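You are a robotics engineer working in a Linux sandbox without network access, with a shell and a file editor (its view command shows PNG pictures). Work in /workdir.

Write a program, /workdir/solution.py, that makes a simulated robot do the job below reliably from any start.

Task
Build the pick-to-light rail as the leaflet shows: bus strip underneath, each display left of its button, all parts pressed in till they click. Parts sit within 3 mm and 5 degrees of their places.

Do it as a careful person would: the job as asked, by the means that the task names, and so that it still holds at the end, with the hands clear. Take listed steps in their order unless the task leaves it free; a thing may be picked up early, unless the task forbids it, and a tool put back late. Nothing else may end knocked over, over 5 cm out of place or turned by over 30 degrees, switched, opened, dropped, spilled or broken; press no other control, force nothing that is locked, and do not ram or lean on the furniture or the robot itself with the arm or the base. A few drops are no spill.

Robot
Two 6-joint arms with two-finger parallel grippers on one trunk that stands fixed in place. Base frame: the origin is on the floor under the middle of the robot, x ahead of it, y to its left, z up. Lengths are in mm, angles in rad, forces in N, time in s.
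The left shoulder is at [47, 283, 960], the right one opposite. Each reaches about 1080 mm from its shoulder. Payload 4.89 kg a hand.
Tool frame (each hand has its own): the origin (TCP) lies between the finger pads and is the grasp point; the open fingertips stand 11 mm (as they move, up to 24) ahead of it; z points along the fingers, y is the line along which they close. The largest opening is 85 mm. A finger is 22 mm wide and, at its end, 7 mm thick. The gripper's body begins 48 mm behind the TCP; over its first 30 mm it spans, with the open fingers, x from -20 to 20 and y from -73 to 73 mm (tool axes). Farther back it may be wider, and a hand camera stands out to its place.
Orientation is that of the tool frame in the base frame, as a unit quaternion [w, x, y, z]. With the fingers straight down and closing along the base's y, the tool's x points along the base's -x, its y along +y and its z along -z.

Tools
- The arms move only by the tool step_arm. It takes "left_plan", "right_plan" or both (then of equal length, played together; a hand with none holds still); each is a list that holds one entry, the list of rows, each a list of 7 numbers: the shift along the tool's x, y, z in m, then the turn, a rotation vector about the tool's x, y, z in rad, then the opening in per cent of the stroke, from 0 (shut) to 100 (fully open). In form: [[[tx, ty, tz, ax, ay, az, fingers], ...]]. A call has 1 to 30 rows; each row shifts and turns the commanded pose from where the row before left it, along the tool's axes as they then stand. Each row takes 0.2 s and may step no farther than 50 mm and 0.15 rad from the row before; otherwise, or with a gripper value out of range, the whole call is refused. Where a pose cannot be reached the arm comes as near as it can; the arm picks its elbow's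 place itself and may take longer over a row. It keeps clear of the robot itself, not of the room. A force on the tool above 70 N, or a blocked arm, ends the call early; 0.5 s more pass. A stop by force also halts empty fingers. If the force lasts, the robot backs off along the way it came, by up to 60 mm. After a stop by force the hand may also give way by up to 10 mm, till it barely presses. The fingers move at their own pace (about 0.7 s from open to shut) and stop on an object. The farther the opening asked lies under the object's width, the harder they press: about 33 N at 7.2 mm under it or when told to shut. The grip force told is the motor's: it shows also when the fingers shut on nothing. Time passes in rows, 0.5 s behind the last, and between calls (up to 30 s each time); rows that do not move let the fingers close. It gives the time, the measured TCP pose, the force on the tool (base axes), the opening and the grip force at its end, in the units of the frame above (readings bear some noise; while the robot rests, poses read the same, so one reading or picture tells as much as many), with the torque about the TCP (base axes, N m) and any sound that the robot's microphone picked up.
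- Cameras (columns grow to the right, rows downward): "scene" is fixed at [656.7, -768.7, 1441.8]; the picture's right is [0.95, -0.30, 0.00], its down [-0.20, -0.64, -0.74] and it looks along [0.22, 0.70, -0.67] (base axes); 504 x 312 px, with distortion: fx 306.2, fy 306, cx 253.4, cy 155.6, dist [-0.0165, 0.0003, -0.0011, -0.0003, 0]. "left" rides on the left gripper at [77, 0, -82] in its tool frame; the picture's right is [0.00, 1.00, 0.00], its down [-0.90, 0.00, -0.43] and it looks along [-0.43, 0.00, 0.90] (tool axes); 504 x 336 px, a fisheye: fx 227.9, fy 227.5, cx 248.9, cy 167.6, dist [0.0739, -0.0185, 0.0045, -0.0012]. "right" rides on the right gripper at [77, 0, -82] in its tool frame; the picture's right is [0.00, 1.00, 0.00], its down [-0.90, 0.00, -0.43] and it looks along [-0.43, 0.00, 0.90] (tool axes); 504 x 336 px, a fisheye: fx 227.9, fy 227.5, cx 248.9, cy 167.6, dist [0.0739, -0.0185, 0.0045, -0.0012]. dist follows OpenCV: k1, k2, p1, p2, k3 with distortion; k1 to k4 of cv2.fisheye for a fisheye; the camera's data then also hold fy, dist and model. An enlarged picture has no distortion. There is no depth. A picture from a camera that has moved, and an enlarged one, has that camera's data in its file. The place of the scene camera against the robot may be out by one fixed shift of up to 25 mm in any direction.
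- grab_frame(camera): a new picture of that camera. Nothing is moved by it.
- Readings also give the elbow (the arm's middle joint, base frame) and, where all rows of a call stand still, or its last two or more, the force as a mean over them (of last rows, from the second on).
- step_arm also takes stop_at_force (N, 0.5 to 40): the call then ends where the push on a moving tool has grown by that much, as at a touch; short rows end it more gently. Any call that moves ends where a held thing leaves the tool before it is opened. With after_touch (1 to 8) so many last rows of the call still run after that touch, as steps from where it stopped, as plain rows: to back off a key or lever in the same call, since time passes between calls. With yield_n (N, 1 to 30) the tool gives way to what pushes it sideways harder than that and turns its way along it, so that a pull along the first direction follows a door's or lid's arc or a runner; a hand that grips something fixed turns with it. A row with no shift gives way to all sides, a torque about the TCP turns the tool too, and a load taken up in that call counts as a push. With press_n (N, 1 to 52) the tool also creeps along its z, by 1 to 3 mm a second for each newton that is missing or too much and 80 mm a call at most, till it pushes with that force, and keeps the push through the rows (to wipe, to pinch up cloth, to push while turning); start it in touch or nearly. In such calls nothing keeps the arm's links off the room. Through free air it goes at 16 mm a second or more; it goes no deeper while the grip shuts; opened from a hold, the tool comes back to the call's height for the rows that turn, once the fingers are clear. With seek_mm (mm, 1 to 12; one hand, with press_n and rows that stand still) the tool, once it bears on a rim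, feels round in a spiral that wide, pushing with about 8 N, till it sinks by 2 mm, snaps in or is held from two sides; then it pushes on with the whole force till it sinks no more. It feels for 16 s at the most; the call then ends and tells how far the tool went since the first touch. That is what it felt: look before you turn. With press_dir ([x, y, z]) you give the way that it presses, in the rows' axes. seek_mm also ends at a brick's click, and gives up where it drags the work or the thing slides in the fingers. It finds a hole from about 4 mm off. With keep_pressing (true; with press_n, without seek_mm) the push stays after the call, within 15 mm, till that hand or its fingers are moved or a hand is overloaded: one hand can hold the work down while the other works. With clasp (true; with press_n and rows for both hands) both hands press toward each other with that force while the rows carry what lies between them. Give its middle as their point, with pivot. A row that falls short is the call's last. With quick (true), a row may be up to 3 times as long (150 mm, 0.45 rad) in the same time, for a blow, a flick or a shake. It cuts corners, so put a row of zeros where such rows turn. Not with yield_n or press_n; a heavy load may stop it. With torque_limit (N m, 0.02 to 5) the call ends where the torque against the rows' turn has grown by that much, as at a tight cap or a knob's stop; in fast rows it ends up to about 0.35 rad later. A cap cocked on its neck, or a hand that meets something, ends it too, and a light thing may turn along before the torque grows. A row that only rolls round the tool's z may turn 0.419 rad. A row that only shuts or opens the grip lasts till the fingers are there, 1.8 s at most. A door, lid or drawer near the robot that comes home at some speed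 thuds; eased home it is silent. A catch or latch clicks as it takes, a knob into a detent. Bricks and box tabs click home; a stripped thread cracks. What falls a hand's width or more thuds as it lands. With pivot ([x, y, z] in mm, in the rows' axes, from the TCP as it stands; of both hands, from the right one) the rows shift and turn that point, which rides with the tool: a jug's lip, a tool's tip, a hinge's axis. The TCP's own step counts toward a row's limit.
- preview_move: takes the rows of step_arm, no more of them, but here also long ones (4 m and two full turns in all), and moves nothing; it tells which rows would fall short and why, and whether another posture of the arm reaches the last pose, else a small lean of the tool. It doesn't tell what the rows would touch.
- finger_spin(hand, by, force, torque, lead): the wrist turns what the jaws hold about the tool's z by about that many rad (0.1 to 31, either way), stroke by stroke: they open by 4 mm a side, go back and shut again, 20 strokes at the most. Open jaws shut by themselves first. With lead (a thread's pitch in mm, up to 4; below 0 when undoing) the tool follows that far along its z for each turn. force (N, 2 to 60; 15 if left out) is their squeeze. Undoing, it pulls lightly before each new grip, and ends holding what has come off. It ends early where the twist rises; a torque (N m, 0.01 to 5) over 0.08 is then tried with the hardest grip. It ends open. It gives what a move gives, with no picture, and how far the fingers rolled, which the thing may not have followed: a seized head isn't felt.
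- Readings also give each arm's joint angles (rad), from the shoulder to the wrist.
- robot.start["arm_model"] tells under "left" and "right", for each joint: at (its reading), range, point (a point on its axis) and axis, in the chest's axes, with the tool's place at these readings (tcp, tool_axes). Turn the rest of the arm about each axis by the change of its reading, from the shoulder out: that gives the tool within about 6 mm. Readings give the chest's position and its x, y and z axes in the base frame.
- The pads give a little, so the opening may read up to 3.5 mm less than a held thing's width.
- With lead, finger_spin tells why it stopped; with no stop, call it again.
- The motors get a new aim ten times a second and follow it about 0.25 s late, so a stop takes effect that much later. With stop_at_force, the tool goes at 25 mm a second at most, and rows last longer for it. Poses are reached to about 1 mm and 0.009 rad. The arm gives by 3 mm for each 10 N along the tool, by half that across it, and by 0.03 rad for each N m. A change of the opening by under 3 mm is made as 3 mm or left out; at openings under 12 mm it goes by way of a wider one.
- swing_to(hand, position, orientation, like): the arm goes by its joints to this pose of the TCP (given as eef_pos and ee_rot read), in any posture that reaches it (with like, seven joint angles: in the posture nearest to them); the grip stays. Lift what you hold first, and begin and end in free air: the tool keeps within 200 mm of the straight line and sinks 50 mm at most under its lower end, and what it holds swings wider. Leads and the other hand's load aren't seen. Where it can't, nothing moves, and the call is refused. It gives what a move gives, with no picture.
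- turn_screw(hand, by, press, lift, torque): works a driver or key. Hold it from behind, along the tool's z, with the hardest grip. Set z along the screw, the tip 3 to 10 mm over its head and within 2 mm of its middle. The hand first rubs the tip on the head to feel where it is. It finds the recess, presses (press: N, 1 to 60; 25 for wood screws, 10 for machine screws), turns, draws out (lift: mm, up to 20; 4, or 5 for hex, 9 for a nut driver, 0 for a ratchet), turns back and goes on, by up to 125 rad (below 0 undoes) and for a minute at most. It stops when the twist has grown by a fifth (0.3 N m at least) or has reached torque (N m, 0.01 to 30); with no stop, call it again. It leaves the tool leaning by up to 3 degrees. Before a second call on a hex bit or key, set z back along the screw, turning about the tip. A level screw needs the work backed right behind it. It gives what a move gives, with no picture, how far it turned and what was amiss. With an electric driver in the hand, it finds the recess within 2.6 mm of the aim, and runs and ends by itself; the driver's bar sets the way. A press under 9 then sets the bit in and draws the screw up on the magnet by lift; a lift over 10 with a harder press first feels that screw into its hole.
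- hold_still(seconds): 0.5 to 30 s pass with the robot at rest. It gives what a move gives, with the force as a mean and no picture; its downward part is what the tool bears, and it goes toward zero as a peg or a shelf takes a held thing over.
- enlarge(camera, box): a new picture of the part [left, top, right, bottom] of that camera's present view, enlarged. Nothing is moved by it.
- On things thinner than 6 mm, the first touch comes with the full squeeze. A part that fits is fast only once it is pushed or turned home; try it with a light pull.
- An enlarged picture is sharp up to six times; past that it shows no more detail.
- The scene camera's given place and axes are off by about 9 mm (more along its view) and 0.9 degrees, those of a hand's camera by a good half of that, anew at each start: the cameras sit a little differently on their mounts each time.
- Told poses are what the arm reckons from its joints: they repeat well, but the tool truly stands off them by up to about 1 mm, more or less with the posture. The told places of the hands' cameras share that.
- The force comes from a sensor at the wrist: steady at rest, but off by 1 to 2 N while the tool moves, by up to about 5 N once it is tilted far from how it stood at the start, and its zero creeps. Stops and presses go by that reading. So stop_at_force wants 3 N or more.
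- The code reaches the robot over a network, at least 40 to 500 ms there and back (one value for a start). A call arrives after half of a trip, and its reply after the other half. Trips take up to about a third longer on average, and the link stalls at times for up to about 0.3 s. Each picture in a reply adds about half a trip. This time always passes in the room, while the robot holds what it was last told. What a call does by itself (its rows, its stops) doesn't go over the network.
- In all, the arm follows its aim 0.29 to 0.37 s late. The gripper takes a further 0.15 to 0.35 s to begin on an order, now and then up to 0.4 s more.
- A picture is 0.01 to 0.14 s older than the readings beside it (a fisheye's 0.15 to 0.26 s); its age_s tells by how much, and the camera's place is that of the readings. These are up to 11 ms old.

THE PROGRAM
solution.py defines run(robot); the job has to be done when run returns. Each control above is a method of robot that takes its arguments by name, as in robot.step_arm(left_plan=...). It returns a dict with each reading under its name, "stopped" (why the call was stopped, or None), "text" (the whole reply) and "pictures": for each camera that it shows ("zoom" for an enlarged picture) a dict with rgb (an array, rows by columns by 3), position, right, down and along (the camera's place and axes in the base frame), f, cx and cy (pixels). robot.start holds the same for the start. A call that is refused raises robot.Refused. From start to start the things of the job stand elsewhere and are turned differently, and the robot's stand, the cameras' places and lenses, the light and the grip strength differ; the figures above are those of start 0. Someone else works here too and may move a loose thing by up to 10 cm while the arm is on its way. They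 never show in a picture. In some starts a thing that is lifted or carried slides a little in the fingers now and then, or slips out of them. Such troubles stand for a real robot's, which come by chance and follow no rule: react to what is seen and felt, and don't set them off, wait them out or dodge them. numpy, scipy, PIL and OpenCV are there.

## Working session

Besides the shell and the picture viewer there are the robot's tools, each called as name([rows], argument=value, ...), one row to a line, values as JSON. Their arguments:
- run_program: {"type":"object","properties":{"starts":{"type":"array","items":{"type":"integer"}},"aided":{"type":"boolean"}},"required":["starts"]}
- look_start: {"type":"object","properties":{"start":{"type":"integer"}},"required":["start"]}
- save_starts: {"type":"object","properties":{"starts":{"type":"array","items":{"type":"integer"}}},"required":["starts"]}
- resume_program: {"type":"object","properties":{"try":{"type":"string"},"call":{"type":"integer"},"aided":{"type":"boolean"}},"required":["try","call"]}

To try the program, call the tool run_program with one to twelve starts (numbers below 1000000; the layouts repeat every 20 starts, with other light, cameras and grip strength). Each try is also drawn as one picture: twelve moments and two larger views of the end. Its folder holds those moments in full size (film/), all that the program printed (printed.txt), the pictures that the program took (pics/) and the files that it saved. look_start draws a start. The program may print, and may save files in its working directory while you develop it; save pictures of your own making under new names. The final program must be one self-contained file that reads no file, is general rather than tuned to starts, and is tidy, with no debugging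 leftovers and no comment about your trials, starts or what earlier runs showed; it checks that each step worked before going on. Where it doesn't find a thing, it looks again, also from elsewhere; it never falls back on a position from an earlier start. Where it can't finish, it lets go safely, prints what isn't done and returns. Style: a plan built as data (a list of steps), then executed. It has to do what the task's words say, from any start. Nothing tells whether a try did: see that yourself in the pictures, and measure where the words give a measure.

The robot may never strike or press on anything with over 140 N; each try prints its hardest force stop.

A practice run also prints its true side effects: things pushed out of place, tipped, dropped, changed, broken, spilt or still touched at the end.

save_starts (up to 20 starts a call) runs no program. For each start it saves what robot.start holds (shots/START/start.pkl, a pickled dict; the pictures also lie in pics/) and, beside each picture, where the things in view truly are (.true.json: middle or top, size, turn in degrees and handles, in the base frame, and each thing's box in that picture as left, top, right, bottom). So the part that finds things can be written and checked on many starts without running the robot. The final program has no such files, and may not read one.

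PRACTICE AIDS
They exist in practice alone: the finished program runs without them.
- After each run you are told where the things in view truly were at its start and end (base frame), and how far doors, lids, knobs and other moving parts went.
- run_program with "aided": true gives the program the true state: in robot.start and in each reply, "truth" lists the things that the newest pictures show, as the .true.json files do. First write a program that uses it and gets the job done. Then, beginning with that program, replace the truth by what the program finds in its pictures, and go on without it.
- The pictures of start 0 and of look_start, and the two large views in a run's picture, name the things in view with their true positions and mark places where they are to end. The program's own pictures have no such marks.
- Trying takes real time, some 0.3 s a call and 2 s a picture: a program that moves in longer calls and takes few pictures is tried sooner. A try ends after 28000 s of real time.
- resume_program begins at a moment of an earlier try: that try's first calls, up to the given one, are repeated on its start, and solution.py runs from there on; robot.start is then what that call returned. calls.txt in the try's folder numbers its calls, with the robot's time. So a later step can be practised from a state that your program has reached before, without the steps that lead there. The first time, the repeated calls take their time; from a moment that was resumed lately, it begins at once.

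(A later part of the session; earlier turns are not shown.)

```bash
cd /workdir && cat w/job.py w/build.sh w/lg.py w/lib.py w/tplan.py
```

```text
# ---------------------------------------------------------------- doing the job

NUDGES = ((0, 0), (0, 0), (0.8, 0), (-0.8, 0), (0, 0.8), (0, -0.8))
# Where the fingertips push on a part, clear of its knob: place along the rail, opening, turn of the hand.
PUSH = {"long display": (-12, 0, 0), "short display": (-12, 0, 90), "button": (0, 29, 0), "lamp": (0, 35, 0),
        "cap": (0, 0, 90), "narrow cover": (0, 0, 90), "wide cover": (0, 0, 90)}


@dataclass
class Load:
    """A held part, the move that it is making, and its pose in the tool frame."""
    part: Part
    move: Move
    pose: np.ndarray


def window(middle, half):
    return corners(box(*[(m - half, m + half) for m in middle[:2]], (middle[2], middle[2])))


class Job:
    def __init__(self, robot):
        self.arms = [Arm(robot, side) for side in ("left", "right")]
        self.world = World(self.arms)
        self.load = None

    # ---- moving about

    def park(self, arms=None):
        for arm in self.arms if arms is None else arms:
            home = hand_pose((480, 560 * arm.sign, 1040))
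            if np.abs(arm.aim - home).max() > 5:
                self.travel(arm, home)

    def use(self, arm, opening):
        self.park([other for other in self.arms if other is not arm])
        arm.grip = opening

    def travel(self, arm, goal):
        """Go to the goal, low but clear of everything."""
        load, start, points = self.load, arm.aim, hand_points(int(max(arm.grip, arm.opening)))
        if load:
            points = np.vstack([points, apply(load.pose, body_points(load.part.kind))])
        heights = self.world.heights(without=load and load.part)

        def drawn_in(T, limit):
            out = np.array([min(T[0, 3], limit), T[1, 3]]) - arm.base[:2]
            xy = arm.base[:2] + out * min(1, 830 / np.linalg.norm(out))
            return hand_pose((*xy, T[2, 3]), heading(T[:3, 1]) - 90)

        routes = [[goal]] + [[drawn_in(start, x), drawn_in(goal, x), goal] for x in (860, 760, 680, 620)]
        for ceiling, route in itertools.product((110, 400), routes):
            level = max(T[2, 3] + overlap(heights, apply(T, points)) for T in arm.path(route, 10)) + 12
            way = [raised(T, max(level - T[2, 3], 0)) for T in [start, *route]]
            if level < TABLE + ceiling and all(arm.reaches(T, 0) for T in arm.path(way)[2:]):
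                way = way[int(level <= start[2, 3]):] + [goal] * int(level > goal[2, 3])
                log("travel", arm.side, len(route), level - TABLE)  #dev
                if not arm.move(*way):
                    raise Setback(f"the arm was stopped on its way: {arm.stopped}")
                return
        raise Setback("there is no clear way for the arm")

    def over_rail(self, x, height, turns):
        """An arm and a pose for its hand above this place along the rail, as upright as the reach allows."""
        heights, channel = self.world.heights(), self.world.channel
        arms = sorted(self.arms, key=lambda arm: arm.aim[0, 3] < 520)
        for pitch, arm, yaw in itertools.product(PITCHES[:7], arms, turns):
            tool = hand_pose(apply(channel, (x, 0, height)), heading(channel[:3, 0]) + yaw, pitch) @ shift(z=-22)
            if arm.reaches(tool) and arm.reaches(raised(tool, HOVER)) and overlap(heights, apply(raised(tool, 8), hand_points(0))) < 0:
                return arm, tool
        raise Setback("the rail is out of reach")

    # ---- looking

    def survey(self):
        """Look over the whole table with both hands and work out what lies where."""
        world, views = self.world, []
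        for arm in sorted(self.arms, key=lambda arm: arm.aim[0, 3] < 520):
            self.use(arm, STROKE)
            mine = []
            for y in (110, 330, 550):
                self.travel(arm, hand_pose((820, y * arm.sign, 1040), -90 * arm.sign))
                arm.calibrated = arm.calibrated or arm.calibrate() > 0.9
                mine += [arm.look(window((x, y * arm.sign, TABLE), 160)) for x in (730, 940)]
            arm.table_tint = np.median([view.tints()[::8, ::8] for view in mine], axis=(0, 1, 2))[:2]
            for view in mine:
                view.pose = view.tool @ arm.mount
                view.classify(arm.table_tint)
            views += mine
        world.update(views)
        if world.channel is None:
            raise Setback("the channel was not found")

    def see_in_hand(self):
        """Measure how the held part sits between the fingers."""
        load = self.load
        arm, shape = load.move.arm, SHAPES[load.part.kind]
        if arm.opening < load.move.width - 6:
            raise Setback(f"the {load.part.kind} has slipped out of the fingers")
        view = arm.look(apply(arm.tool @ load.pose, corners(grown(shape.boxes[0], 12))))
        view.classify(arm.table_tint)
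        expected = view.tool @ load.pose
        pads = pose(apply(expected, shape.boxes[0].mean(0)), view.tool[:3, :3])
        x, y, z = load.pose[:3, :3]
        fits = [refine([view], shape, expected, [1, 0.5, 1, 0.7, 0.4, 0.7], frame=pads, reaches=(1.2, 0.7, 0.4))]
        for angle in range(-18, 19, 4) if fits[0][1] < 0.85 else ():
            T = pads @ turn(Y, angle) @ inv(pads) @ expected
            T = vote([view], shape, T, [(np.r_[x, 0, 0, 0], 8), (np.r_[z, 0, 0, 0], 8)], 0.4)
            T, share = refine([view], shape, T, [2, 0.7, 2, 1, 2, 1], frame=pads)
            fits.append((T, share - 0.08))
        T, share = max(fits, key=lambda fit: fit[1] + 0.5 * colour_match([view], shape, fit[0])[0])
        log("in hand", load.part.kind, fits[0][1], share, untwist(inv(pads) @ T @ inv(expected) @ pads)); show(view, (shape, T)); keep(view, "hand", load.part.kind, expected, T)  #dev
        if share < 0.45:
            raise Setback(f"the {load.part.kind} was not seen in the hand")
        load.pose = inv(view.tool) @ T

    def see_rail(self, views, x):
        """Refit the channel's pose near this place along it."""
        world, rail = self.world, self.world.rail()
        T = vote(views, rail, world.channel, [(np.eye(6)[0], 5), (np.eye(6)[1], 5)], 0.4)
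        T, share = refine(views, rail, T, [2, 2, 1, 0.3, 0.2, 0.5], frame=T @ shift(x, 0, WALL))
        log("rail", share, untwist(inv(world.channel @ shift(x)) @ T @ shift(x))); show(views[0], (rail, T)); keep(views[0], "rail", list(world.seated), world.channel, T)  #dev
        if share < 0.4:
            raise Setback("the channel is no longer where it was")
        world.channel = shift(*apply(T, (x, 0, 0))[:2], TABLE) @ turn(Z, heading(T[:3, 0])) @ shift(-x)
        return T

    def see_seat(self, arm, slot):
        """How far the part in this slot is from its seat (a twist), and the channel's pose."""
        kind, x = LAYOUT[slot], POCKETS[slot]
        shape, views = SHAPES[kind], []
        for end in (-HALF_STRIP + 40, HALF_STRIP - 40) if kind == "strip" else ():
            arm, tool = self.over_rail(end, 90, (0, 180))
            self.use(arm, STROKE)
            self.travel(arm, tool)
            view = arm.look(window(apply(self.world.channel, (end, 0, LEDGE)), 60))
            channel = self.see_rail([view], end)
            T = vote([view], shape, channel @ seat(slot), [(np.eye(6)[k], 6) for k in range(3)], 0.5, [(channel, SHAPES["channel"].boxes)])
            T, share = refine([view], shape, T, [2, 2, 2, 0.2, 0.2, 0.2], [(channel, SHAPES["channel"].boxes)], frame=T @ shift(end))
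            views.append(untwist(inv(channel @ seat(slot) @ shift(end)) @ T @ shift(end)))
            log("strip end", share, views[-1]); show(view, (shape, T))  #dev
        if views:
            return max(views, key=np.linalg.norm), channel
        view = arm.look(window(apply(self.world.channel, (x, 0, 25)), 35 + LENGTH[kind] / 2))
        view.blockers.append((self.world.channel @ seat(slot), [grown(b, 2) for b in shape.boxes]))
        channel = self.see_rail([view], x)
        view.blockers[-1] = channel, self.world.rail().boxes
        T = vote([view], shape, channel @ seat(slot) @ shift(z=3), [(np.eye(6)[2], 5)], 0.3)
        T, share = refine([view], shape, T, [0.4, 0.4, 3, 2, 2, 1], frame=T)
        error = untwist(inv(channel @ seat(slot)) @ T)
        log("seat", kind, share, error); show(view, (shape, T)); keep(view, "seat", kind, channel @ seat(slot), T)  #dev
        if share < 0.4:
            raise Setback(f"the {kind} was not seen in its pocket")
        return error, channel

    # ---- handling

    def pick(self, part, move):
        arm, shape = move.arm, SHAPES[part.kind]
        self.use(arm, move.opening)
        self.travel(arm, raised(move.grasp, HOVER))
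        view = arm.look(window(apply(part.pose, shape.boxes[0].mean(0)), 58))
        view.classify(arm.table_tint)
        T, _ = fit_flat([view], shape, part.pose, 5, 3)
        T, share = refine([view], shape, T, [2, 2, 1, 0.3, 0.3, 2], frame=pose(apply(T, shape.boxes[0].mean(0))))
        match = colour_match([view], shape, T)[0]
        log("pick", part.kind, arm.side, share, match, untwist(inv(part.pose) @ T)); show(view, (shape, T)); keep(view, "pick", part.kind, part.pose, T)  #dev
        if share < 0.5 or match < 0.35:
            raise Setback(f"the {part.kind} is no longer where it was")
        grasp, part.pose = T @ inv(part.pose) @ move.grasp, T
        arm.move(raised(grasp, 26), step=15)
        if not arm.move(grasp, step=5, stop_at_force=8):
            raise Setback(f"the fingers met something beside the {part.kind}")
        arm.set_grip(0)
        log("gripped", arm.opening - move.width, arm.force, untwist(inv(grasp) @ arm.tool))  #dev
        if not -5 < arm.opening - move.width < 2:
            raise Setback(f"the {part.kind} was not gripped")
        held = inv(arm.tool) @ T
        self.load = Load(part, move, shift(y=-apply(held, shape.boxes[0].mean(0))[1]) @ held)

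    def let_go(self, arm, opening, rise=30):
        self.load = None
        arm.set_grip(opening)
        arm.move(raised(arm.aim, rise), step=15)

    def set_down(self, target):
        load, arm = self.load, self.load.move.arm
        self.travel(arm, raised(target @ inv(load.pose), 15))
        self.see_in_hand()
        end = target @ inv(load.pose)
        arm.move(raised(end, 8), step=10)
        arm.move(raised(end, -3), step=2, stop_at_force=4)
        log("set down", bool(arm.stopped), untwist(inv(target) @ arm.tool @ load.pose))  #dev
        if arm.tool[2, 3] > end[2, 3] + 5:
            raise Setback(f"something is in the way of the {load.part.kind}")
        load.part.pose = target
        self.let_go(arm, load.move.width + 8)

    def insert(self, slot):
        """Lower the held part into its pocket and press it. True if it clicked."""
        load, world = self.load, self.world
        arm, kind, x = load.move.arm, load.part.kind, POCKETS[slot]
        seated = inv(world.channel) @ load.move.target
        for nudge in NUDGES:
            self.travel(arm, raised(world.channel @ seated @ inv(load.pose), 28))
            self.see_in_hand()
            view = arm.look(window(apply(world.channel, (x, 0, LEDGE)), 130 if kind == "strip" else 75))
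            view.blockers.append((view.tool @ load.pose, [grown(b, 1) for b in SHAPES[kind].boxes]))
            target = self.see_rail([view], x) @ shift(*nudge) @ seated
            end, clicks = target @ inv(load.pose), arm.clicks
            arm.move(raised(end, 18), step=10)
            arm.move(raised(end, -3), step=2.5, stop_at_force=5)
            log("touch", bool(arm.stopped), untwist(inv(target) @ arm.tool @ load.pose))  #dev
            if arm.opening < load.move.width - 6:
                raise Setback(f"the {kind} has slipped out of the fingers")
            for force in (10,) if kind == "strip" else (25, 40):
                arm.press(force)
                height = arm.tool[2, 3] - end[2, 3]
                log("press", force, arm.clicks - clicks, arm.force, untwist(inv(target) @ arm.tool @ load.pose))  #dev
                if arm.clicks > clicks or height > 6:
                    break
            # Beside a narrow cover the pads may land on its neighbours, which by then hold it in line.
            if arm.clicks > clicks or height < {"strip": 2.5, "narrow cover": 13.2}.get(kind, 6):
                self.let_go(arm, load.move.width + 7)
                return arm.clicks > clicks
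        raise Setback(f"the {kind} does not go into its pocket")

    def push_home(self, slot):
        """Press a part that stands in its pocket with the fingertips. True if it clicked."""
        kind = LAYOUT[slot]
        along, opening, yaw = PUSH[kind]
        x, top = POCKETS[slot] + along, LEDGE + TOP[kind]
        arm, tool = self.over_rail(x, top, (yaw, yaw + 180))
        self.use(arm, 50)
        self.travel(arm, raised(tool, HOVER))
        error, channel = self.see_seat(arm, slot)
        arm.set_grip(opening)
        end = pose(apply(channel, (x, 0, top)), tool[:3, :3]) @ shift(z=-finger_reach(opening))
        clicks = arm.clicks
        arm.move(raised(end, 16), step=10)
        arm.move(raised(end, -3), step=2.5, stop_at_force=5)
        log("push touch", arm.tool[2, 3] - end[2, 3])  #dev
        arm.press(40)
        log("pushed", arm.clicks - clicks, arm.tool[2, 3] - end[2, 3])  #dev
        arm.move(raised(arm.aim, HOVER), step=15)
        arm.set_grip(50)
        return arm, arm.clicks > clicks

    def fit(self, slot):
        """Take the part for this slot to its seat, by way of the table where it needs another grip."""
        world, kind = self.world, LAYOUT[slot]
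        while True:
            part, move = world.next_move(slot)
            log("move", part.kind, slot, move.arm.side, move.final, move.opening, move.grasp, move.target)  #dev
            self.pick(part, move)
            if move.final:
                break
            self.set_down(move.target)
        arm, clicked = move.arm, self.insert(slot)
        world.loose.remove(part)
        if not clicked and kind != "strip":
            arm, clicked = self.push_home(slot)
        error, _ = self.see_seat(arm, slot)
        if not clicked and np.abs(error[:3]).max() > (2.5 if kind == "strip" else 0.7):
            raise Setback(f"the {kind} is not home")
        world.seated.append(slot)

    def recover(self):
        """Put back what is held, open the hands and lift them clear."""
        load = self.load
        if load:
            try:
                self.set_down(load.part.pose)
            except Setback:
                pass
        self.load = None
        for arm in self.arms:
            if arm.aim[2, 3] < TABLE + 120:
                self.let_go(arm, min(max(arm.opening + 8, 30), STROKE), HOVER)


# The leaflet's order: strip, displays, lamp and buttons, then caps and covers.
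ORDER = ["strip", "long display", "short display", "lamp", "button", "cap", "wide cover", "narrow cover"]
PLAN = ([("find the channel and the parts", Job.survey, ())]
        + [(f"fit the {kind} in place {slot + 1} from the arrow", Job.fit, (slot,))
           for kind in ORDER for slot in range(len(LAYOUT)) if LAYOUT[slot] == kind]
        + [("take the hands clear", Job.park, ())])
ATTEMPTS = 5


def carry_out(job, name, action, arguments):
    for attempt in range(ATTEMPTS):
        try:
            if attempt and action is not Job.survey:
                job.survey()
            action(job, *arguments)
            return True
        except (Setback, job.refused) as setback:
            print(f"{name}: {setback}")
            log("SETBACK", name, setback)  #dev
            job.recover()
    return False


def run(robot):
    job = Job(robot)
    job.refused = robot.Refused
    for index, step in enumerate(PLAN):
        if not carry_out(job, *step):
            print("Not done:", "; ".join(name for name, _, _ in PLAN[index:-1]))
            carry_out(job, *PLAN[-1])
            return
    print("The rail is built.")
#!/bin/bash
cd /workdir/w
if [ "$1" = final ]; then cat vis.py shapes.py arm.py find.py plan.py job.py | grep -v '#dev' > ../solution.py
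else cat vis.py shapes.py arm.py rec.py find.py plan.py job.py $1 > ../solution.py; fi
python -m py_compile ../solution.py && wc -l ../solution.py; rm -rf ../__pycache__
import re,sys
t=open(sys.argv[1]+'/log.txt').read()
skip=sys.argv[2].split(',') if len(sys.argv)>2 else []
for l in re.split(r'\n(?= *\d+\.\d v)',t):
    w=l.split()
    if not w or w[2] in skip: continue
    m=re.findall(r'(?:sound|heard|click|thud)[^\n]*',l.split('\n',1)[1]) if '\n' in l.strip() else []
    l0=re.sub(r'stopped in row \d+ \(\w+ hand\): the force on the tool changed[^[]*','FORCE ',l.split('\n')[0]); print(re.sub(r' clock: \S+','',l0)[:260].strip(),*m[:1])
from dbg import *
import time
for _f in ('shapes.py','arm.py','rec.py','find.py','plan.py','job.py'): exec(open('/workdir/w/'+_f).read())
from truth import layout,start
VERB=[False]
def log(*a):
    if VERB[0]: print(*map(_fmt,a))
def show(*a): pass
KN={'rail end cap':'cap','long display module':'long display','short display module':'short display','button module':'button','bay lamp':'lamp','narrow blank cover':'narrow cover','wide blank cover':'wide cover','bus strip':'strip','light rail channel':'channel'}
def mkview(d,mount=None):
    v=View(d['pic'],d['tool'],d['mount'] if mount is None else mount); v.blockers=[(d['tool'],[grown(b,.4) for b in finger_boxes(d['o'])])]; return v
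def tpose(t):
    T=pose((*t['centre'][:2],740))@turn(Z,t['yaw'])
    if 'cap' in t['name']: T=T@shift(0,0,7.5)@turn(Y,-90)@shift(0,0,-11.4)
    return T
class FakeRobot:
    def __init__(s,n): s.start=start(n)
from lib import *
import sys
M=load('mounts.pkl')
for s in map(int,sys.argv[1:]):
    job=Job(FakeRobot(s)); w=job.world
    w.loose=[Part(KN[t['name']],tpose(t)) for t in layout(s) if 'channel' not in t['name']]
    w.channel=[tpose(t) for t in layout(s) if 'channel' in t['name']][0]
    if s<12:
        D=[load(f) for f in sorted(glob.glob(f'../runs/010_start{s}/v*.pkl'))]; V=[]
        for side in('left','right'):
            W=[mkview(d,M[s,side]) for i,d in enumerate(D) if d['side']==side and i not in(4,11)]
            tint=np.median([v.tints()[::8,::8] for v in W],axis=(0,1,2))[:2]
            for v in W: v.classify(tint)
            V+=W
        w.table_top,taken=map_table(V)
        cv2.fillConvexPoly(taken, outline_cells(w.channel, box((-252, 252), (-28, 28), (0, 0))), 0)
        for p in w.loose: erase(taken,p.kind,p.pose)
        others = cv2.dilate(cv2.morphologyEx(taken, cv2.MORPH_OPEN, np.ones((5, 5))), np.ones((5, 5)))
    else:
        w.table_top=(GRID[...,0]>620).astype(np.uint8); others=0*w.table_top
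    depth=np.cumsum(others,axis=0)*CELL; w.others=(TABLE + ((others > 0) | (depth > 80)) * np.minimum(20 + 2.2 * depth, 280)).astype(np.float32)
    t0=time.time(); out=[]
    for kind in ORDER:
      for slot,k in enumerate(LAYOUT):
        if k!=kind: continue
        place=apply(w.channel,(POCKETS[slot],0,0))
        part=min((p for p in w.loose if p.kind==kind),key=lambda p:np.linalg.norm(p.pose[:3,3]-place)); txt=kind[:5]+':'
        for it in range(5):
            m=Planner(w,part,slot).next_move(part.pose)
            if not m: txt+='FAIL'+str(part.pose[:2,3].round()); break
            p=np.degrees(np.arcsin(m.grasp[2,0]))
            txt+=f"{m.arm.side[0].upper()}{p:.0f}"+('' if m.opening-m.width>10 else 'n')+('' if m.final else '>')
            part.pose=m.target
            if m.final: break
        w.loose.remove(part); w.seated.append(slot); out.append(txt)
    print(s,' '.join(out),round(time.time()-t0,1),flush=True)
```

```bash
cd /workdir && ls; w/build.sh; ls w runs
```

```text
pics
runs
shots
solution.py
start0
w
1264 ../solution.py
runs:
002_start1
003_start19
004_start19
005_start19
006_start19
007_start19
008_start19
009_start19
010_start0
010_start1
010_start10
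010_start11
010_start2
010_start3
010_start4
010_start5
010_start6
010_start7
010_start8
010_start9
011_start6
012_start6
013_start3
013_start6
014_start3
015_start3

w:
a.png
arm.py
b.png
build.sh
bundle.py
cal.py
chk.py
dbg.py
dims.py
e1.py
e2.py
find.py
fix19.pkl
job.py
lg.py
lib.py
lib0.py
meas.py
mounts.pkl
o1.txt
o2.txt
plan.py
rec.py
s0.png
s1.png
shapes.py
sheet.py
t.py
tk0.png
tk1.png
tk10.png
tk11.png
tk2.png
tk3.png
tk4.png
tk5.png
tk6.png
tk7.png
tk8.png
tk9.png
tplan.py
truth.py
vis.py
```

run_program(starts=[0,2,7,11], aided=true)

```text
start 0: the program ran to its end; ended at 257 s after 121 calls; force stops 0; side effects: none; picture: runs/016_start0/film.png
truly, at the start (base frame, mm): light rail channel middle [843.0, -38.0, 749.0], turned -84.0 degrees; bus strip middle [734.0, 32.0, 754.0], turned -90.0 degrees; rail end cap middle [691.0, -260.0, 748.0], turned 138.0 degrees; long display module middle [966.0, -358.0, 751.0], turned -132.0 degrees; narrow blank cover middle [871.0, 467.0, 749.0], turned -136.0 degrees; short display module middle [702.0, 324.0, 751.0], turned -158.0 degrees; wide blank cover middle [963.0, -219.0, 749.0], turned -3.0 degrees; button module middle [1038.0, -46.0, 751.0], turned -144.0 degrees; narrow blank cover middle [948.0, 76.0, 749.0], turned -71.0 degrees; short display module middle [785.0, -431.0, 751.0], turned -56.0 degrees; wide blank cover middle [835.0, 272.0, 749.0], turned -31.0 degrees; button module middle [674.0, 65.0, 751.0], turned 119.0 degrees; bay lamp middle [914.0, 327.0, 757.0], turned 162.0 degrees; rail end cap middle [954.0, 257.0, 748.0], turned 86.0 degrees
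truly, at the end (base frame, mm): light rail channel middle [844.0, -38.0, 749.0], turned -84.0 degrees; bus strip middle [844.0, -37.0, 757.0], turned -84.0 degrees; rail end cap middle [691.0, -260.0, 748.0], turned 138.0 degrees; long display module middle [966.0, -358.0, 751.0], turned -132.0 degrees; narrow blank cover middle [871.0, 467.0, 749.0], turned -136.0 degrees; short display module middle [702.0, 324.0, 751.0], turned -158.0 degrees; wide blank cover middle [963.0, -219.0, 749.0], turned -3.0 degrees; button module middle [1038.0, -46.0, 751.0], turned -144.0 degrees; narrow blank cover middle [948.0, 76.0, 749.0], turned -71.0 degrees; short display module middle [785.0, -431.0, 751.0], turned -56.0 degrees; wide blank cover middle [835.0, 272.0, 749.0], turned -31.0 degrees; button module middle [674.0, 65.0, 751.0], turned 119.0 degrees; bay lamp middle [914.0, 327.0, 757.0], turned 162.0 degrees; rail end cap middle [954.0, 257.0, 748.0], turned 86.0 degrees
fit the strip in place 5 from the arrow: the strip is not home
fit the strip in place 5 from the arrow: no strip was found
fit the strip in place 5 from the arrow: no strip was found
fit the strip in place 5 from the arrow: no strip was found
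fit the strip in place 5 from the arrow: no strip was found
Not done: fit the strip in place 5 from the arrow; fit the long display in place 2 from the arrow; fit the short display in place 4 from the arrow; fit the short display in place 9 from the arrow; fit the lamp in place 12 from the arrow; fit the button in place 7 from the arrow; fit the button in place 11 from the arrow; fit the cap in place 1 from the arrow; fit the cap in place 13 from the arrow; fit the wide cover in place 6 from the arrow; fit the wide cover in place 10 from the arrow; fit the narrow cover in place 3 from the arrow; fit the narrow cover in place 8 from the arrow

start 2: the program ran to its end; ended at 233 s after 122 calls; force stops 0; side effects: none; picture: runs/016_start2/film.png
truly, at the start (base frame, mm): light rail channel middle [812.0, 6.0, 749.0], turned -91.0 degrees; bus strip middle [648.0, 25.0, 754.0], turned 95.0 degrees; rail end cap middle [946.0, 111.0, 748.0], turned -72.0 degrees; long display module middle [675.0, -317.0, 751.0], turned -77.0 degrees; narrow blank cover middle [735.0, 181.0, 749.0], turned 173.0 degrees; short display module middle [667.0, 386.0, 751.0], turned 22.0 degrees; wide blank cover middle [882.0, -120.0, 749.0], turned 57.0 degrees; button module middle [936.0, -225.0, 751.0], turned -172.0 degrees; narrow blank cover middle [889.0, 122.0, 749.0], turned -30.0 degrees; short display module middle [727.0, -60.0, 751.0], turned -6.0 degrees; wide blank cover middle [914.0, 294.0, 749.0], turned -3.0 degrees; button module middle [928.0, 214.0, 751.0], turned -20.0 degrees; bay lamp middle [750.0, 349.0, 757.0], turned -33.0 degrees; rail end cap middle [961.0, -101.0, 748.0], turned 159.0 degrees
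truly, at the end (base frame, mm): light rail channel middle [811.0, 6.0, 749.0], turned -91.0 degrees; bus strip middle [811.0, 6.0, 757.0], turned -91.0 degrees; rail end cap middle [946.0, 111.0, 748.0], turned -72.0 degrees; long display module middle [675.0, -317.0, 751.0], turned -77.0 degrees; narrow blank cover middle [735.0, 181.0, 749.0], turned 173.0 degrees; short display module middle [667.0, 386.0, 751.0], turned 22.0 degrees; wide blank cover middle [882.0, -120.0, 749.0], turned 57.0 degrees; button module middle [936.0, -225.0, 751.0], turned -172.0 degrees; narrow blank cover middle [889.0, 122.0, 749.0], turned -30.0 degrees; short display module middle [727.0, -60.0, 751.0], turned -6.0 degrees; wide blank cover middle [914.0, 294.0, 749.0], turned -3.0 degrees; button module middle [928.0, 214.0, 751.0], turned -20.0 degrees; bay lamp middle [750.0, 349.0, 757.0], turned -33.0 degrees; rail end cap middle [961.0, -101.0, 748.0], turned 159.0 degrees
fit the strip in place 5 from the arrow: the strip is not home
fit the strip in place 5 from the arrow: no strip was found
fit the strip in place 5 from the arrow: no strip was found
fit the strip in place 5 from the arrow: no strip was found
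fit the strip in place 5 from the arrow: no strip was found
Not done: fit the strip in place 5 from the arrow; fit the long display in place 2 from the arrow; fit the short display in place 4 from the arrow; fit the short display in place 9 from the arrow; fit the lamp in place 12 from the arrow; fit the button in place 7 from the arrow; fit the button in place 11 from the arrow; fit the cap in place 1 from the arrow; fit the cap in place 13 from the arrow; fit the wide cover in place 6 from the arrow; fit the wide cover in place 10 from the arrow; fit the narrow cover in place 3 from the arrow; fit the narrow cover in place 8 from the arrow

start 7: the program ran to its end; ended at 228 s after 121 calls; force stops 0; side effects: none; picture: runs/016_start7/film.png
truly, at the start (base frame, mm): light rail channel middle [822.0, 266.0, 749.0], turned -85.0 degrees; bus strip middle [615.0, 120.0, 754.0], turned 93.0 degrees; rail end cap middle [723.0, -8.0, 748.0], turned 115.0 degrees; long display module middle [748.0, -339.0, 751.0], turned 143.0 degrees; narrow blank cover middle [952.0, 28.0, 749.0], turned -6.0 degrees; short display module middle [708.0, 366.0, 751.0], turned 40.0 degrees; wide blank cover middle [630.0, -159.0, 749.0], turned 52.0 degrees; button module middle [867.0, -228.0, 751.0], turned -70.0 degrees; narrow blank cover middle [967.0, 108.0, 749.0], turned 79.0 degrees; short display module middle [705.0, -131.0, 751.0], turned 73.0 degrees; wide blank cover middle [896.0, 448.0, 749.0], turned 176.0 degrees; button module middle [717.0, 57.0, 751.0], turned -110.0 degrees; bay lamp middle [932.0, 304.0, 757.0], turned -165.0 degrees; rail end cap middle [738.0, 526.0, 748.0], turned 169.0 degrees
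truly, at the end (base frame, mm): light rail channel middle [821.0, 266.0, 749.0], turned -85.0 degrees; bus strip middle [820.0, 265.0, 757.0], turned -85.0 degrees; rail end cap middle [723.0, -8.0, 748.0], turned 115.0 degrees; long display module middle [748.0, -339.0, 751.0], turned 143.0 degrees; narrow blank cover middle [952.0, 28.0, 749.0], turned -6.0 degrees; short display module middle [708.0, 366.0, 751.0], turned 40.0 degrees; wide blank cover middle [630.0, -159.0, 749.0], turned 52.0 degrees; button module middle [867.0, -228.0, 751.0], turned -70.0 degrees; narrow blank cover middle [967.0, 108.0, 749.0], turned 79.0 degrees; short display module middle [705.0, -131.0, 751.0], turned 73.0 degrees; wide blank cover middle [896.0, 448.0, 749.0], turned 176.0 degrees; button module middle [717.0, 57.0, 751.0], turned -110.0 degrees; bay lamp middle [932.0, 304.0, 757.0], turned -165.0 degrees; rail end cap middle [738.0, 526.0, 748.0], turned 169.0 degrees
fit the strip in place 5 from the arrow: the strip is not home
fit the strip in place 5 from the arrow: no strip was found
fit the strip in place 5 from the arrow: no strip was found
fit the strip in place 5 from the arrow: no strip was found
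fit the strip in place 5 from the arrow: no strip was found
Not done: fit the strip in place 5 from the arrow; fit the long display in place 2 from the arrow; fit the short display in place 4 from the arrow; fit the short display in place 9 from the arrow; fit the lamp in place 12 from the arrow; fit the button in place 7 from the arrow; fit the button in place 11 from the arrow; fit the cap in place 1 from the arrow; fit the cap in place 13 from the arrow; fit the wide cover in place 6 from the arrow; fit the wide cover in place 10 from the arrow; fit the narrow cover in place 3 from the arrow; fit the narrow cover in place 8 from the arrow

start 11: the program ran to its end; ended at 251 s after 121 calls; force stops 0; side effects: none; picture: runs/016_start11/film.png
truly, at the start (base frame, mm): light rail channel middle [832.0, 22.0, 749.0], turned -91.0 degrees; bus strip middle [758.0, 28.0, 754.0], turned -93.0 degrees; rail end cap middle [920.0, 156.0, 748.0], turned 46.0 degrees; long display module middle [867.0, -352.0, 751.0], turned -44.0 degrees; narrow blank cover middle [981.0, 53.0, 749.0], turned -102.0 degrees; short display module middle [683.0, 49.0, 751.0], turned -75.0 degrees; wide blank cover middle [948.0, -440.0, 749.0], turned 34.0 degrees; button module middle [1026.0, -211.0, 751.0], turned 171.0 degrees; narrow blank cover middle [923.0, -145.0, 749.0], turned 97.0 degrees; short display module middle [751.0, -390.0, 751.0], turned 0.0 degrees; wide blank cover middle [963.0, -30.0, 749.0], turned -169.0 degrees; button module middle [941.0, 246.0, 751.0], turned -10.0 degrees; bay lamp middle [714.0, 340.0, 757.0], turned -178.0 degrees; rail end cap middle [1010.0, 186.0, 748.0], turned 1.0 degrees
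truly, at the end (base frame, mm): light rail channel middle [831.0, 22.0, 749.0], turned -91.0 degrees; bus strip middle [831.0, 22.0, 757.0], turned -91.0 degrees; rail end cap middle [920.0, 156.0, 748.0], turned 46.0 degrees; long display module middle [867.0, -352.0, 751.0], turned -44.0 degrees; narrow blank cover middle [981.0, 53.0, 749.0], turned -102.0 degrees; short display module middle [683.0, 49.0, 751.0], turned -75.0 degrees; wide blank cover middle [948.0, -440.0, 749.0], turned 34.0 degrees; button module middle [1026.0, -211.0, 751.0], turned 171.0 degrees; short display module middle [751.0, -390.0, 751.0], turned 0.0 degrees; wide blank cover middle [963.0, -30.0, 749.0], turned -169.0 degrees; button module middle [941.0, 246.0, 751.0], turned -10.0 degrees; bay lamp middle [714.0, 340.0, 757.0], turned -178.0 degrees; rail end cap middle [1010.0, 186.0, 748.0], turned 1.0 degrees
fit the strip in place 5 from the arrow: the strip is not home
fit the strip in place 5 from the arrow: no strip was found
fit the strip in place 5 from the arrow: no strip was found
fit the strip in place 5 from the arrow: no strip was found
fit the strip in place 5 from the arrow: no strip was found
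Not done: fit the strip in place 5 from the arrow; fit the long display in place 2 from the arrow; fit the short display in place 4 from the arrow; fit the short display in place 9 from the arrow; fit the lamp in place 12 from the arrow; fit the button in place 7 from the arrow; fit the button in place 11 from the arrow; fit the cap in place 1 from the arrow; fit the cap in place 13 from the arrow; fit the wide cover in place 6 from the arrow; fit the wide cover in place 10 from the arrow; fit the narrow cover in place 3 from the arrow; fit the narrow cover in place 8 from the arrow
```

```bash
cd /workdir && for s in 0 2 7 11; do echo == $s; python w/lg.py runs/016_start$s found,travel | head -24; done; ls runs/016_start0 | head -80
```

```text
== 0
30.6 v013 channel <843.0 -36.7 740.0|-84.3 0.0 0.0> 0.90
30.6 v013 strip <733.5 32.0 740.0|-90.1 -0.0 -0.0> 0.87
30.6 v013 move strip 4 left True 40 <733.6 82.0 780.9|179.9 0.0 0.0> <843.0 -36.7 743.0|-84.3 0.0 0.0>
57.5 v014 pick strip left 0.64 0.89 [0.62 0.07 -0.15 0.17 0.03 -0.06]
63.1 v014 gripped -0.80 [0.50 -0.20 0.30] [-0.17 0.12 -0.09 0.20 0.17 0.29]
65.2 v015 in hand strip 0.45 0.49 [-1.90 0.07 1.70 0.11 0.52 -0.09]
65.2 v016 rail 0.87 [0.97 -0.21 0.11 -0.12 0.02 0.03]
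70.2 v016 touch True [0.30 -0.31 3.27 0.14 0.13 0.07]
72.6 v016 pressing 10 [-1.10 0.20 8.90] 784.00
74.5 v016 press 10 0 [0.20 0.20 1.00] [-0.27 -1.04 -1.83 0.14 0.13 0.07]
82.2 v017 rail 0.99 [0.58 1.23 -0.22 -0.00 -0.02 -0.16]
82.2 v017 strip end 0.81 [-0.11 -0.22 -7.59 0.00 0.01 -0.02]
90.0 v018 rail 0.99 [0.04 0.12 0.22 0.03 -0.01 0.14]
90.0 v018 strip end 0.81 [1.56 -0.05 -7.30 -0.00 -0.01 -0.01]
90.0 v018 SETBACK fit the strip in place 5 from the arrow the strip is not home
119.3 v030 channel <843.5 -36.6 740.0|-84.4 0.0 0.0> 0.89
119.3 v030 strip <1146.1 324.1 740.0|89.6 0.0 -0.0> 0.00
119.3 v030 SETBACK fit the strip in place 5 from the arrow no strip was found
160.6 v042 channel <843.6 -36.6 740.0|-84.4 0.0 0.0> 0.87
160.6 v042 strip <1146.2 322.8 740.0|89.4 -0.0 -0.0> 0.00
160.6 v042 SETBACK fit the strip in place 5 from the arrow no strip was found
198.8 v054 channel <843.5 -36.9 740.0|-84.4 0.0 0.0> 0.90
198.8 v054 strip <1146.3 323.7 740.0|88.4 0.0 -0.0> 0.00
198.8 v054 SETBACK fit the strip in place 5 from the arrow no strip was found
== 2
27.7 v013 channel <812.6 5.2 740.0|-91.2 -0.0 0.0> 0.83
27.7 v013 strip <647.7 27.9 740.0|94.4 -0.0 -0.0> 0.77
27.7 v013 move strip 4 left True 40 <651.5 -22.0 780.9|-175.6 0.0 0.0> <812.6 5.2 743.0|-91.2 -0.0 0.0>
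51.9 v014 pick strip left 0.66 0.89 [-2.01 0.05 -0.05 -0.23 0.00 0.08]
57.2 v014 gripped -1.10 [-0.60 0.30 0.70] [0.33 0.12 -0.82 -0.01 0.11 0.03]
65.0 v015 in hand strip 0.64 0.69 [-2.43 0.11 1.48 -0.03 3.21 -0.02]
65.0 v016 rail 0.99 [-0.71 -0.00 -0.13 0.10 0.01 -0.19]
70.0 v016 touch False [0.06 0.56 -1.33 0.13 -0.07 0.17]
72.4 v016 pressing 10 [-1.00 -0.70 10.70] 784.50
74.0 v016 press 10 0 [1.80 1.00 1.20] [0.18 0.09 -1.24 -0.10 0.04 0.17]
80.9 v017 rail 0.99 [0.15 -1.77 0.10 0.02 0.04 0.14]
80.9 v017 strip end 0.91 [1.27 -0.37 -8.47 -0.00 0.02 0.03]
88.8 v018 rail 1.00 [-0.78 0.15 0.20 0.01 0.05 -0.09]
88.8 v018 strip end 0.73 [0.14 -0.03 -6.60 0.00 0.00 -0.01]
88.8 v018 SETBACK fit the strip in place 5 from the arrow the strip is not home
115.6 v030 channel <811.7 7.8 740.0|-91.1 0.0 0.0> 0.81
115.6 v030 strip <1152.5 231.1 740.0|91.0 0.0 -0.0> 0.00
115.6 v030 SETBACK fit the strip in place 5 from the arrow no strip was found
148.7 v042 channel <811.7 7.9 740.0|-91.0 0.0 0.0> 0.82
148.7 v042 strip <1152.0 237.6 740.0|91.3 -0.0 -0.0> 0.00
148.7 v042 SETBACK fit the strip in place 5 from the arrow no strip was found
182.6 v054 channel <811.6 7.6 740.0|-91.1 0.0 0.0> 0.85
182.6 v054 strip <1152.3 231.6 740.0|91.0 0.0 -0.0> 0.00
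182.6 v054 SETBACK fit the strip in place 5 from the arrow no strip was found
== 7
27.9 v013 channel <822.4 266.3 740.0|-85.5 0.0 0.0> 0.93
27.9 v013 strip <616.1 120.3 740.0|92.9 -0.0 -0.0> 0.90
27.9 v013 move strip 4 left True 40 <618.6 70.3 780.9|-177.1 0.0 0.0> <822.4 266.3 743.0|-85.5 0.0 0.0>
52.6 v014 pick strip left 0.66 0.89 [-0.16 0.77 0.23 -0.27 0.01 -0.15]
57.7 v014 gripped -0.60 [-0.80 -0.30 0.50] [0.26 0.55 0.46 0.11 -0.03 0.10]
65.7 v015 in hand strip 0.64 0.68 [-3.77 0.00 3.02 0.08 5.64 -0.11]
65.7 v016 rail 0.91 [0.94 -0.48 -0.29 0.10 -0.02 -0.13]
71.0 v016 touch False [0.22 1.04 -1.28 0.18 -0.07 0.23]
73.4 v016 pressing 10 [0.60 -0.70 9.40] 784.20
75.0 v016 press 10 0 [0.50 -0.20 0.70] [0.05 0.82 -1.46 -0.27 0.07 0.12]
81.9 v017 rail 0.99 [-0.39 -1.34 -0.49 0.04 0.04 0.11]
81.9 v017 strip end 0.90 [1.01 -0.17 -7.61 -0.00 0.02 -0.07]
85.8 v018 rail 1.00 [0.14 0.30 -0.39 0.04 0.03 -0.03]
85.8 v018 strip end 0.83 [0.51 -0.13 -8.32 -0.00 -0.01 -0.07]
85.8 v018 SETBACK fit the strip in place 5 from the arrow the strip is not home
108.2 v030 channel <821.3 266.2 740.0|-85.5 0.0 -0.0> 0.94
108.2 v030 strip <1155.1 329.7 740.0|88.5 -0.0 0.0> 0.00
108.2 v030 SETBACK fit the strip in place 5 from the arrow no strip was found
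143.2 v042 channel <821.2 266.1 740.0|-85.6 0.0 0.0> 0.91
143.2 v042 strip <1155.3 330.1 740.0|88.4 0.0 -0.0> 0.00
143.2 v042 SETBACK fit the strip in place 5 from the arrow no strip was found
176.7 v054 channel <821.3 266.1 740.0|-85.5 -0.0 -0.0> 0.92
176.7 v054 strip <1155.1 322.5 740.0|88.6 0.0 0.0> 0.00
176.7 v054 SETBACK fit the strip in place 5 from the arrow no strip was found
== 11
29.5 v013 channel <832.5 22.2 740.0|-91.1 0.0 0.0> 0.98
29.5 v013 strip <758.5 28.7 740.0|-92.5 -0.0 -0.0> 0.90
29.5 v013 move strip 4 left True 40 <760.6 78.6 780.9|-2.5 0.0 0.0> <832.5 22.2 743.0|-91.1 0.0 0.0>
53.9 v014 pick strip left 0.68 0.81 [0.90 0.04 0.01 -0.23 0.00 0.02]
59.5 v014 gripped -1.20 [0.00 -0.50 0.20] [0.27 -0.22 0.04 -0.11 -0.11 -0.03]
61.4 v015 in hand strip 0.63 0.66 [-3.08 0.03 1.70 0.01 5.98 -0.05]
61.4 v016 rail 0.99 [0.59 -0.04 -0.14 0.07 0.07 0.05]
67.1 v016 touch False [0.07 0.67 -0.43 0.03 -0.14 -0.00]
69.6 v016 pressing 10 [-1.40 0.30 9.50] 784.40
71.3 v016 press 10 0 [0.40 -0.60 0.60] [-0.21 0.67 -0.43 0.03 -0.02 0.00]
78.3 v017 rail 1.00 [-0.01 -0.57 -0.06 0.02 0.10 0.09]
78.3 v017 strip end 0.92 [1.02 -0.41 -8.58 -0.00 0.01 0.02]
86.4 v018 rail 1.00 [0.68 -0.89 -0.02 0.02 0.08 -0.13]
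86.4 v018 strip end 0.83 [1.62 -0.03 -6.69 0.00 -0.01 -0.05]
86.4 v018 SETBACK fit the strip in place 5 from the arrow the strip is not home
116.9 v030 channel <832.0 21.6 740.0|-91.1 -0.0 0.0> 0.94
116.9 v030 strip <1155.5 258.7 740.0|89.1 -0.0 -0.0> 0.00
116.9 v030 SETBACK fit the strip in place 5 from the arrow no strip was found
155.7 v042 channel <831.9 21.7 740.0|-91.0 0.0 0.0> 0.94
155.7 v042 strip <1155.4 258.0 740.0|89.3 -0.0 -0.0> 0.00
155.7 v042 SETBACK fit the strip in place 5 from the arrow no strip was found
193.4 v054 channel <831.9 22.0 740.0|-91.0 0.0 0.0> 0.95
193.4 v054 strip <1154.7 258.5 740.0|89.0 0.0 -0.0> 0.00
193.4 v054 SETBACK fit the strip in place 5 from the arrow no strip was found
calls.txt
film
film.png
k014pick.pkl
k015hand.pkl
k016rail.pkl
k017rail.pkl
k018rail.pkl
log.txt
o014.jpg
o015.jpg
o016.jpg
o017.jpg
o018.jpg
pics
printed.txt
solution.py
v000.pkl
v001.pkl
v002.pkl
v003.pkl
v004.pkl
v005.pkl
v006.pkl
v007.pkl
v008.pkl
v009.pkl
v010.pkl
v011.pkl
v012.pkl
v013.pkl
v014.pkl
v015.pkl
v016.pkl
v017.pkl
v018.pkl
v019.pkl
v020.pkl
v021.pkl
v022.pkl
v023.pkl
v024.pkl
v025.pkl
v026.pkl
v027.pkl
v028.pkl
v029.pkl
v030.pkl
v031.pkl
v032.pkl
v033.pkl
v034.pkl
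v035.pkl
v036.pkl
v037.pkl
v038.pkl
v039.pkl
v040.pkl
v041.pkl
v042.pkl
v043.pkl
v044.pkl
v045.pkl
v046.pkl
v047.pkl
v048.pkl
v049.pkl
v050.pkl
v051.pkl
v052.pkl
v053.pkl
v054.pkl
v055.pkl
v056.pkl
v057.pkl
v058.pkl
v059.pkl
v060.pkl
v061.pkl
v062.pkl
```

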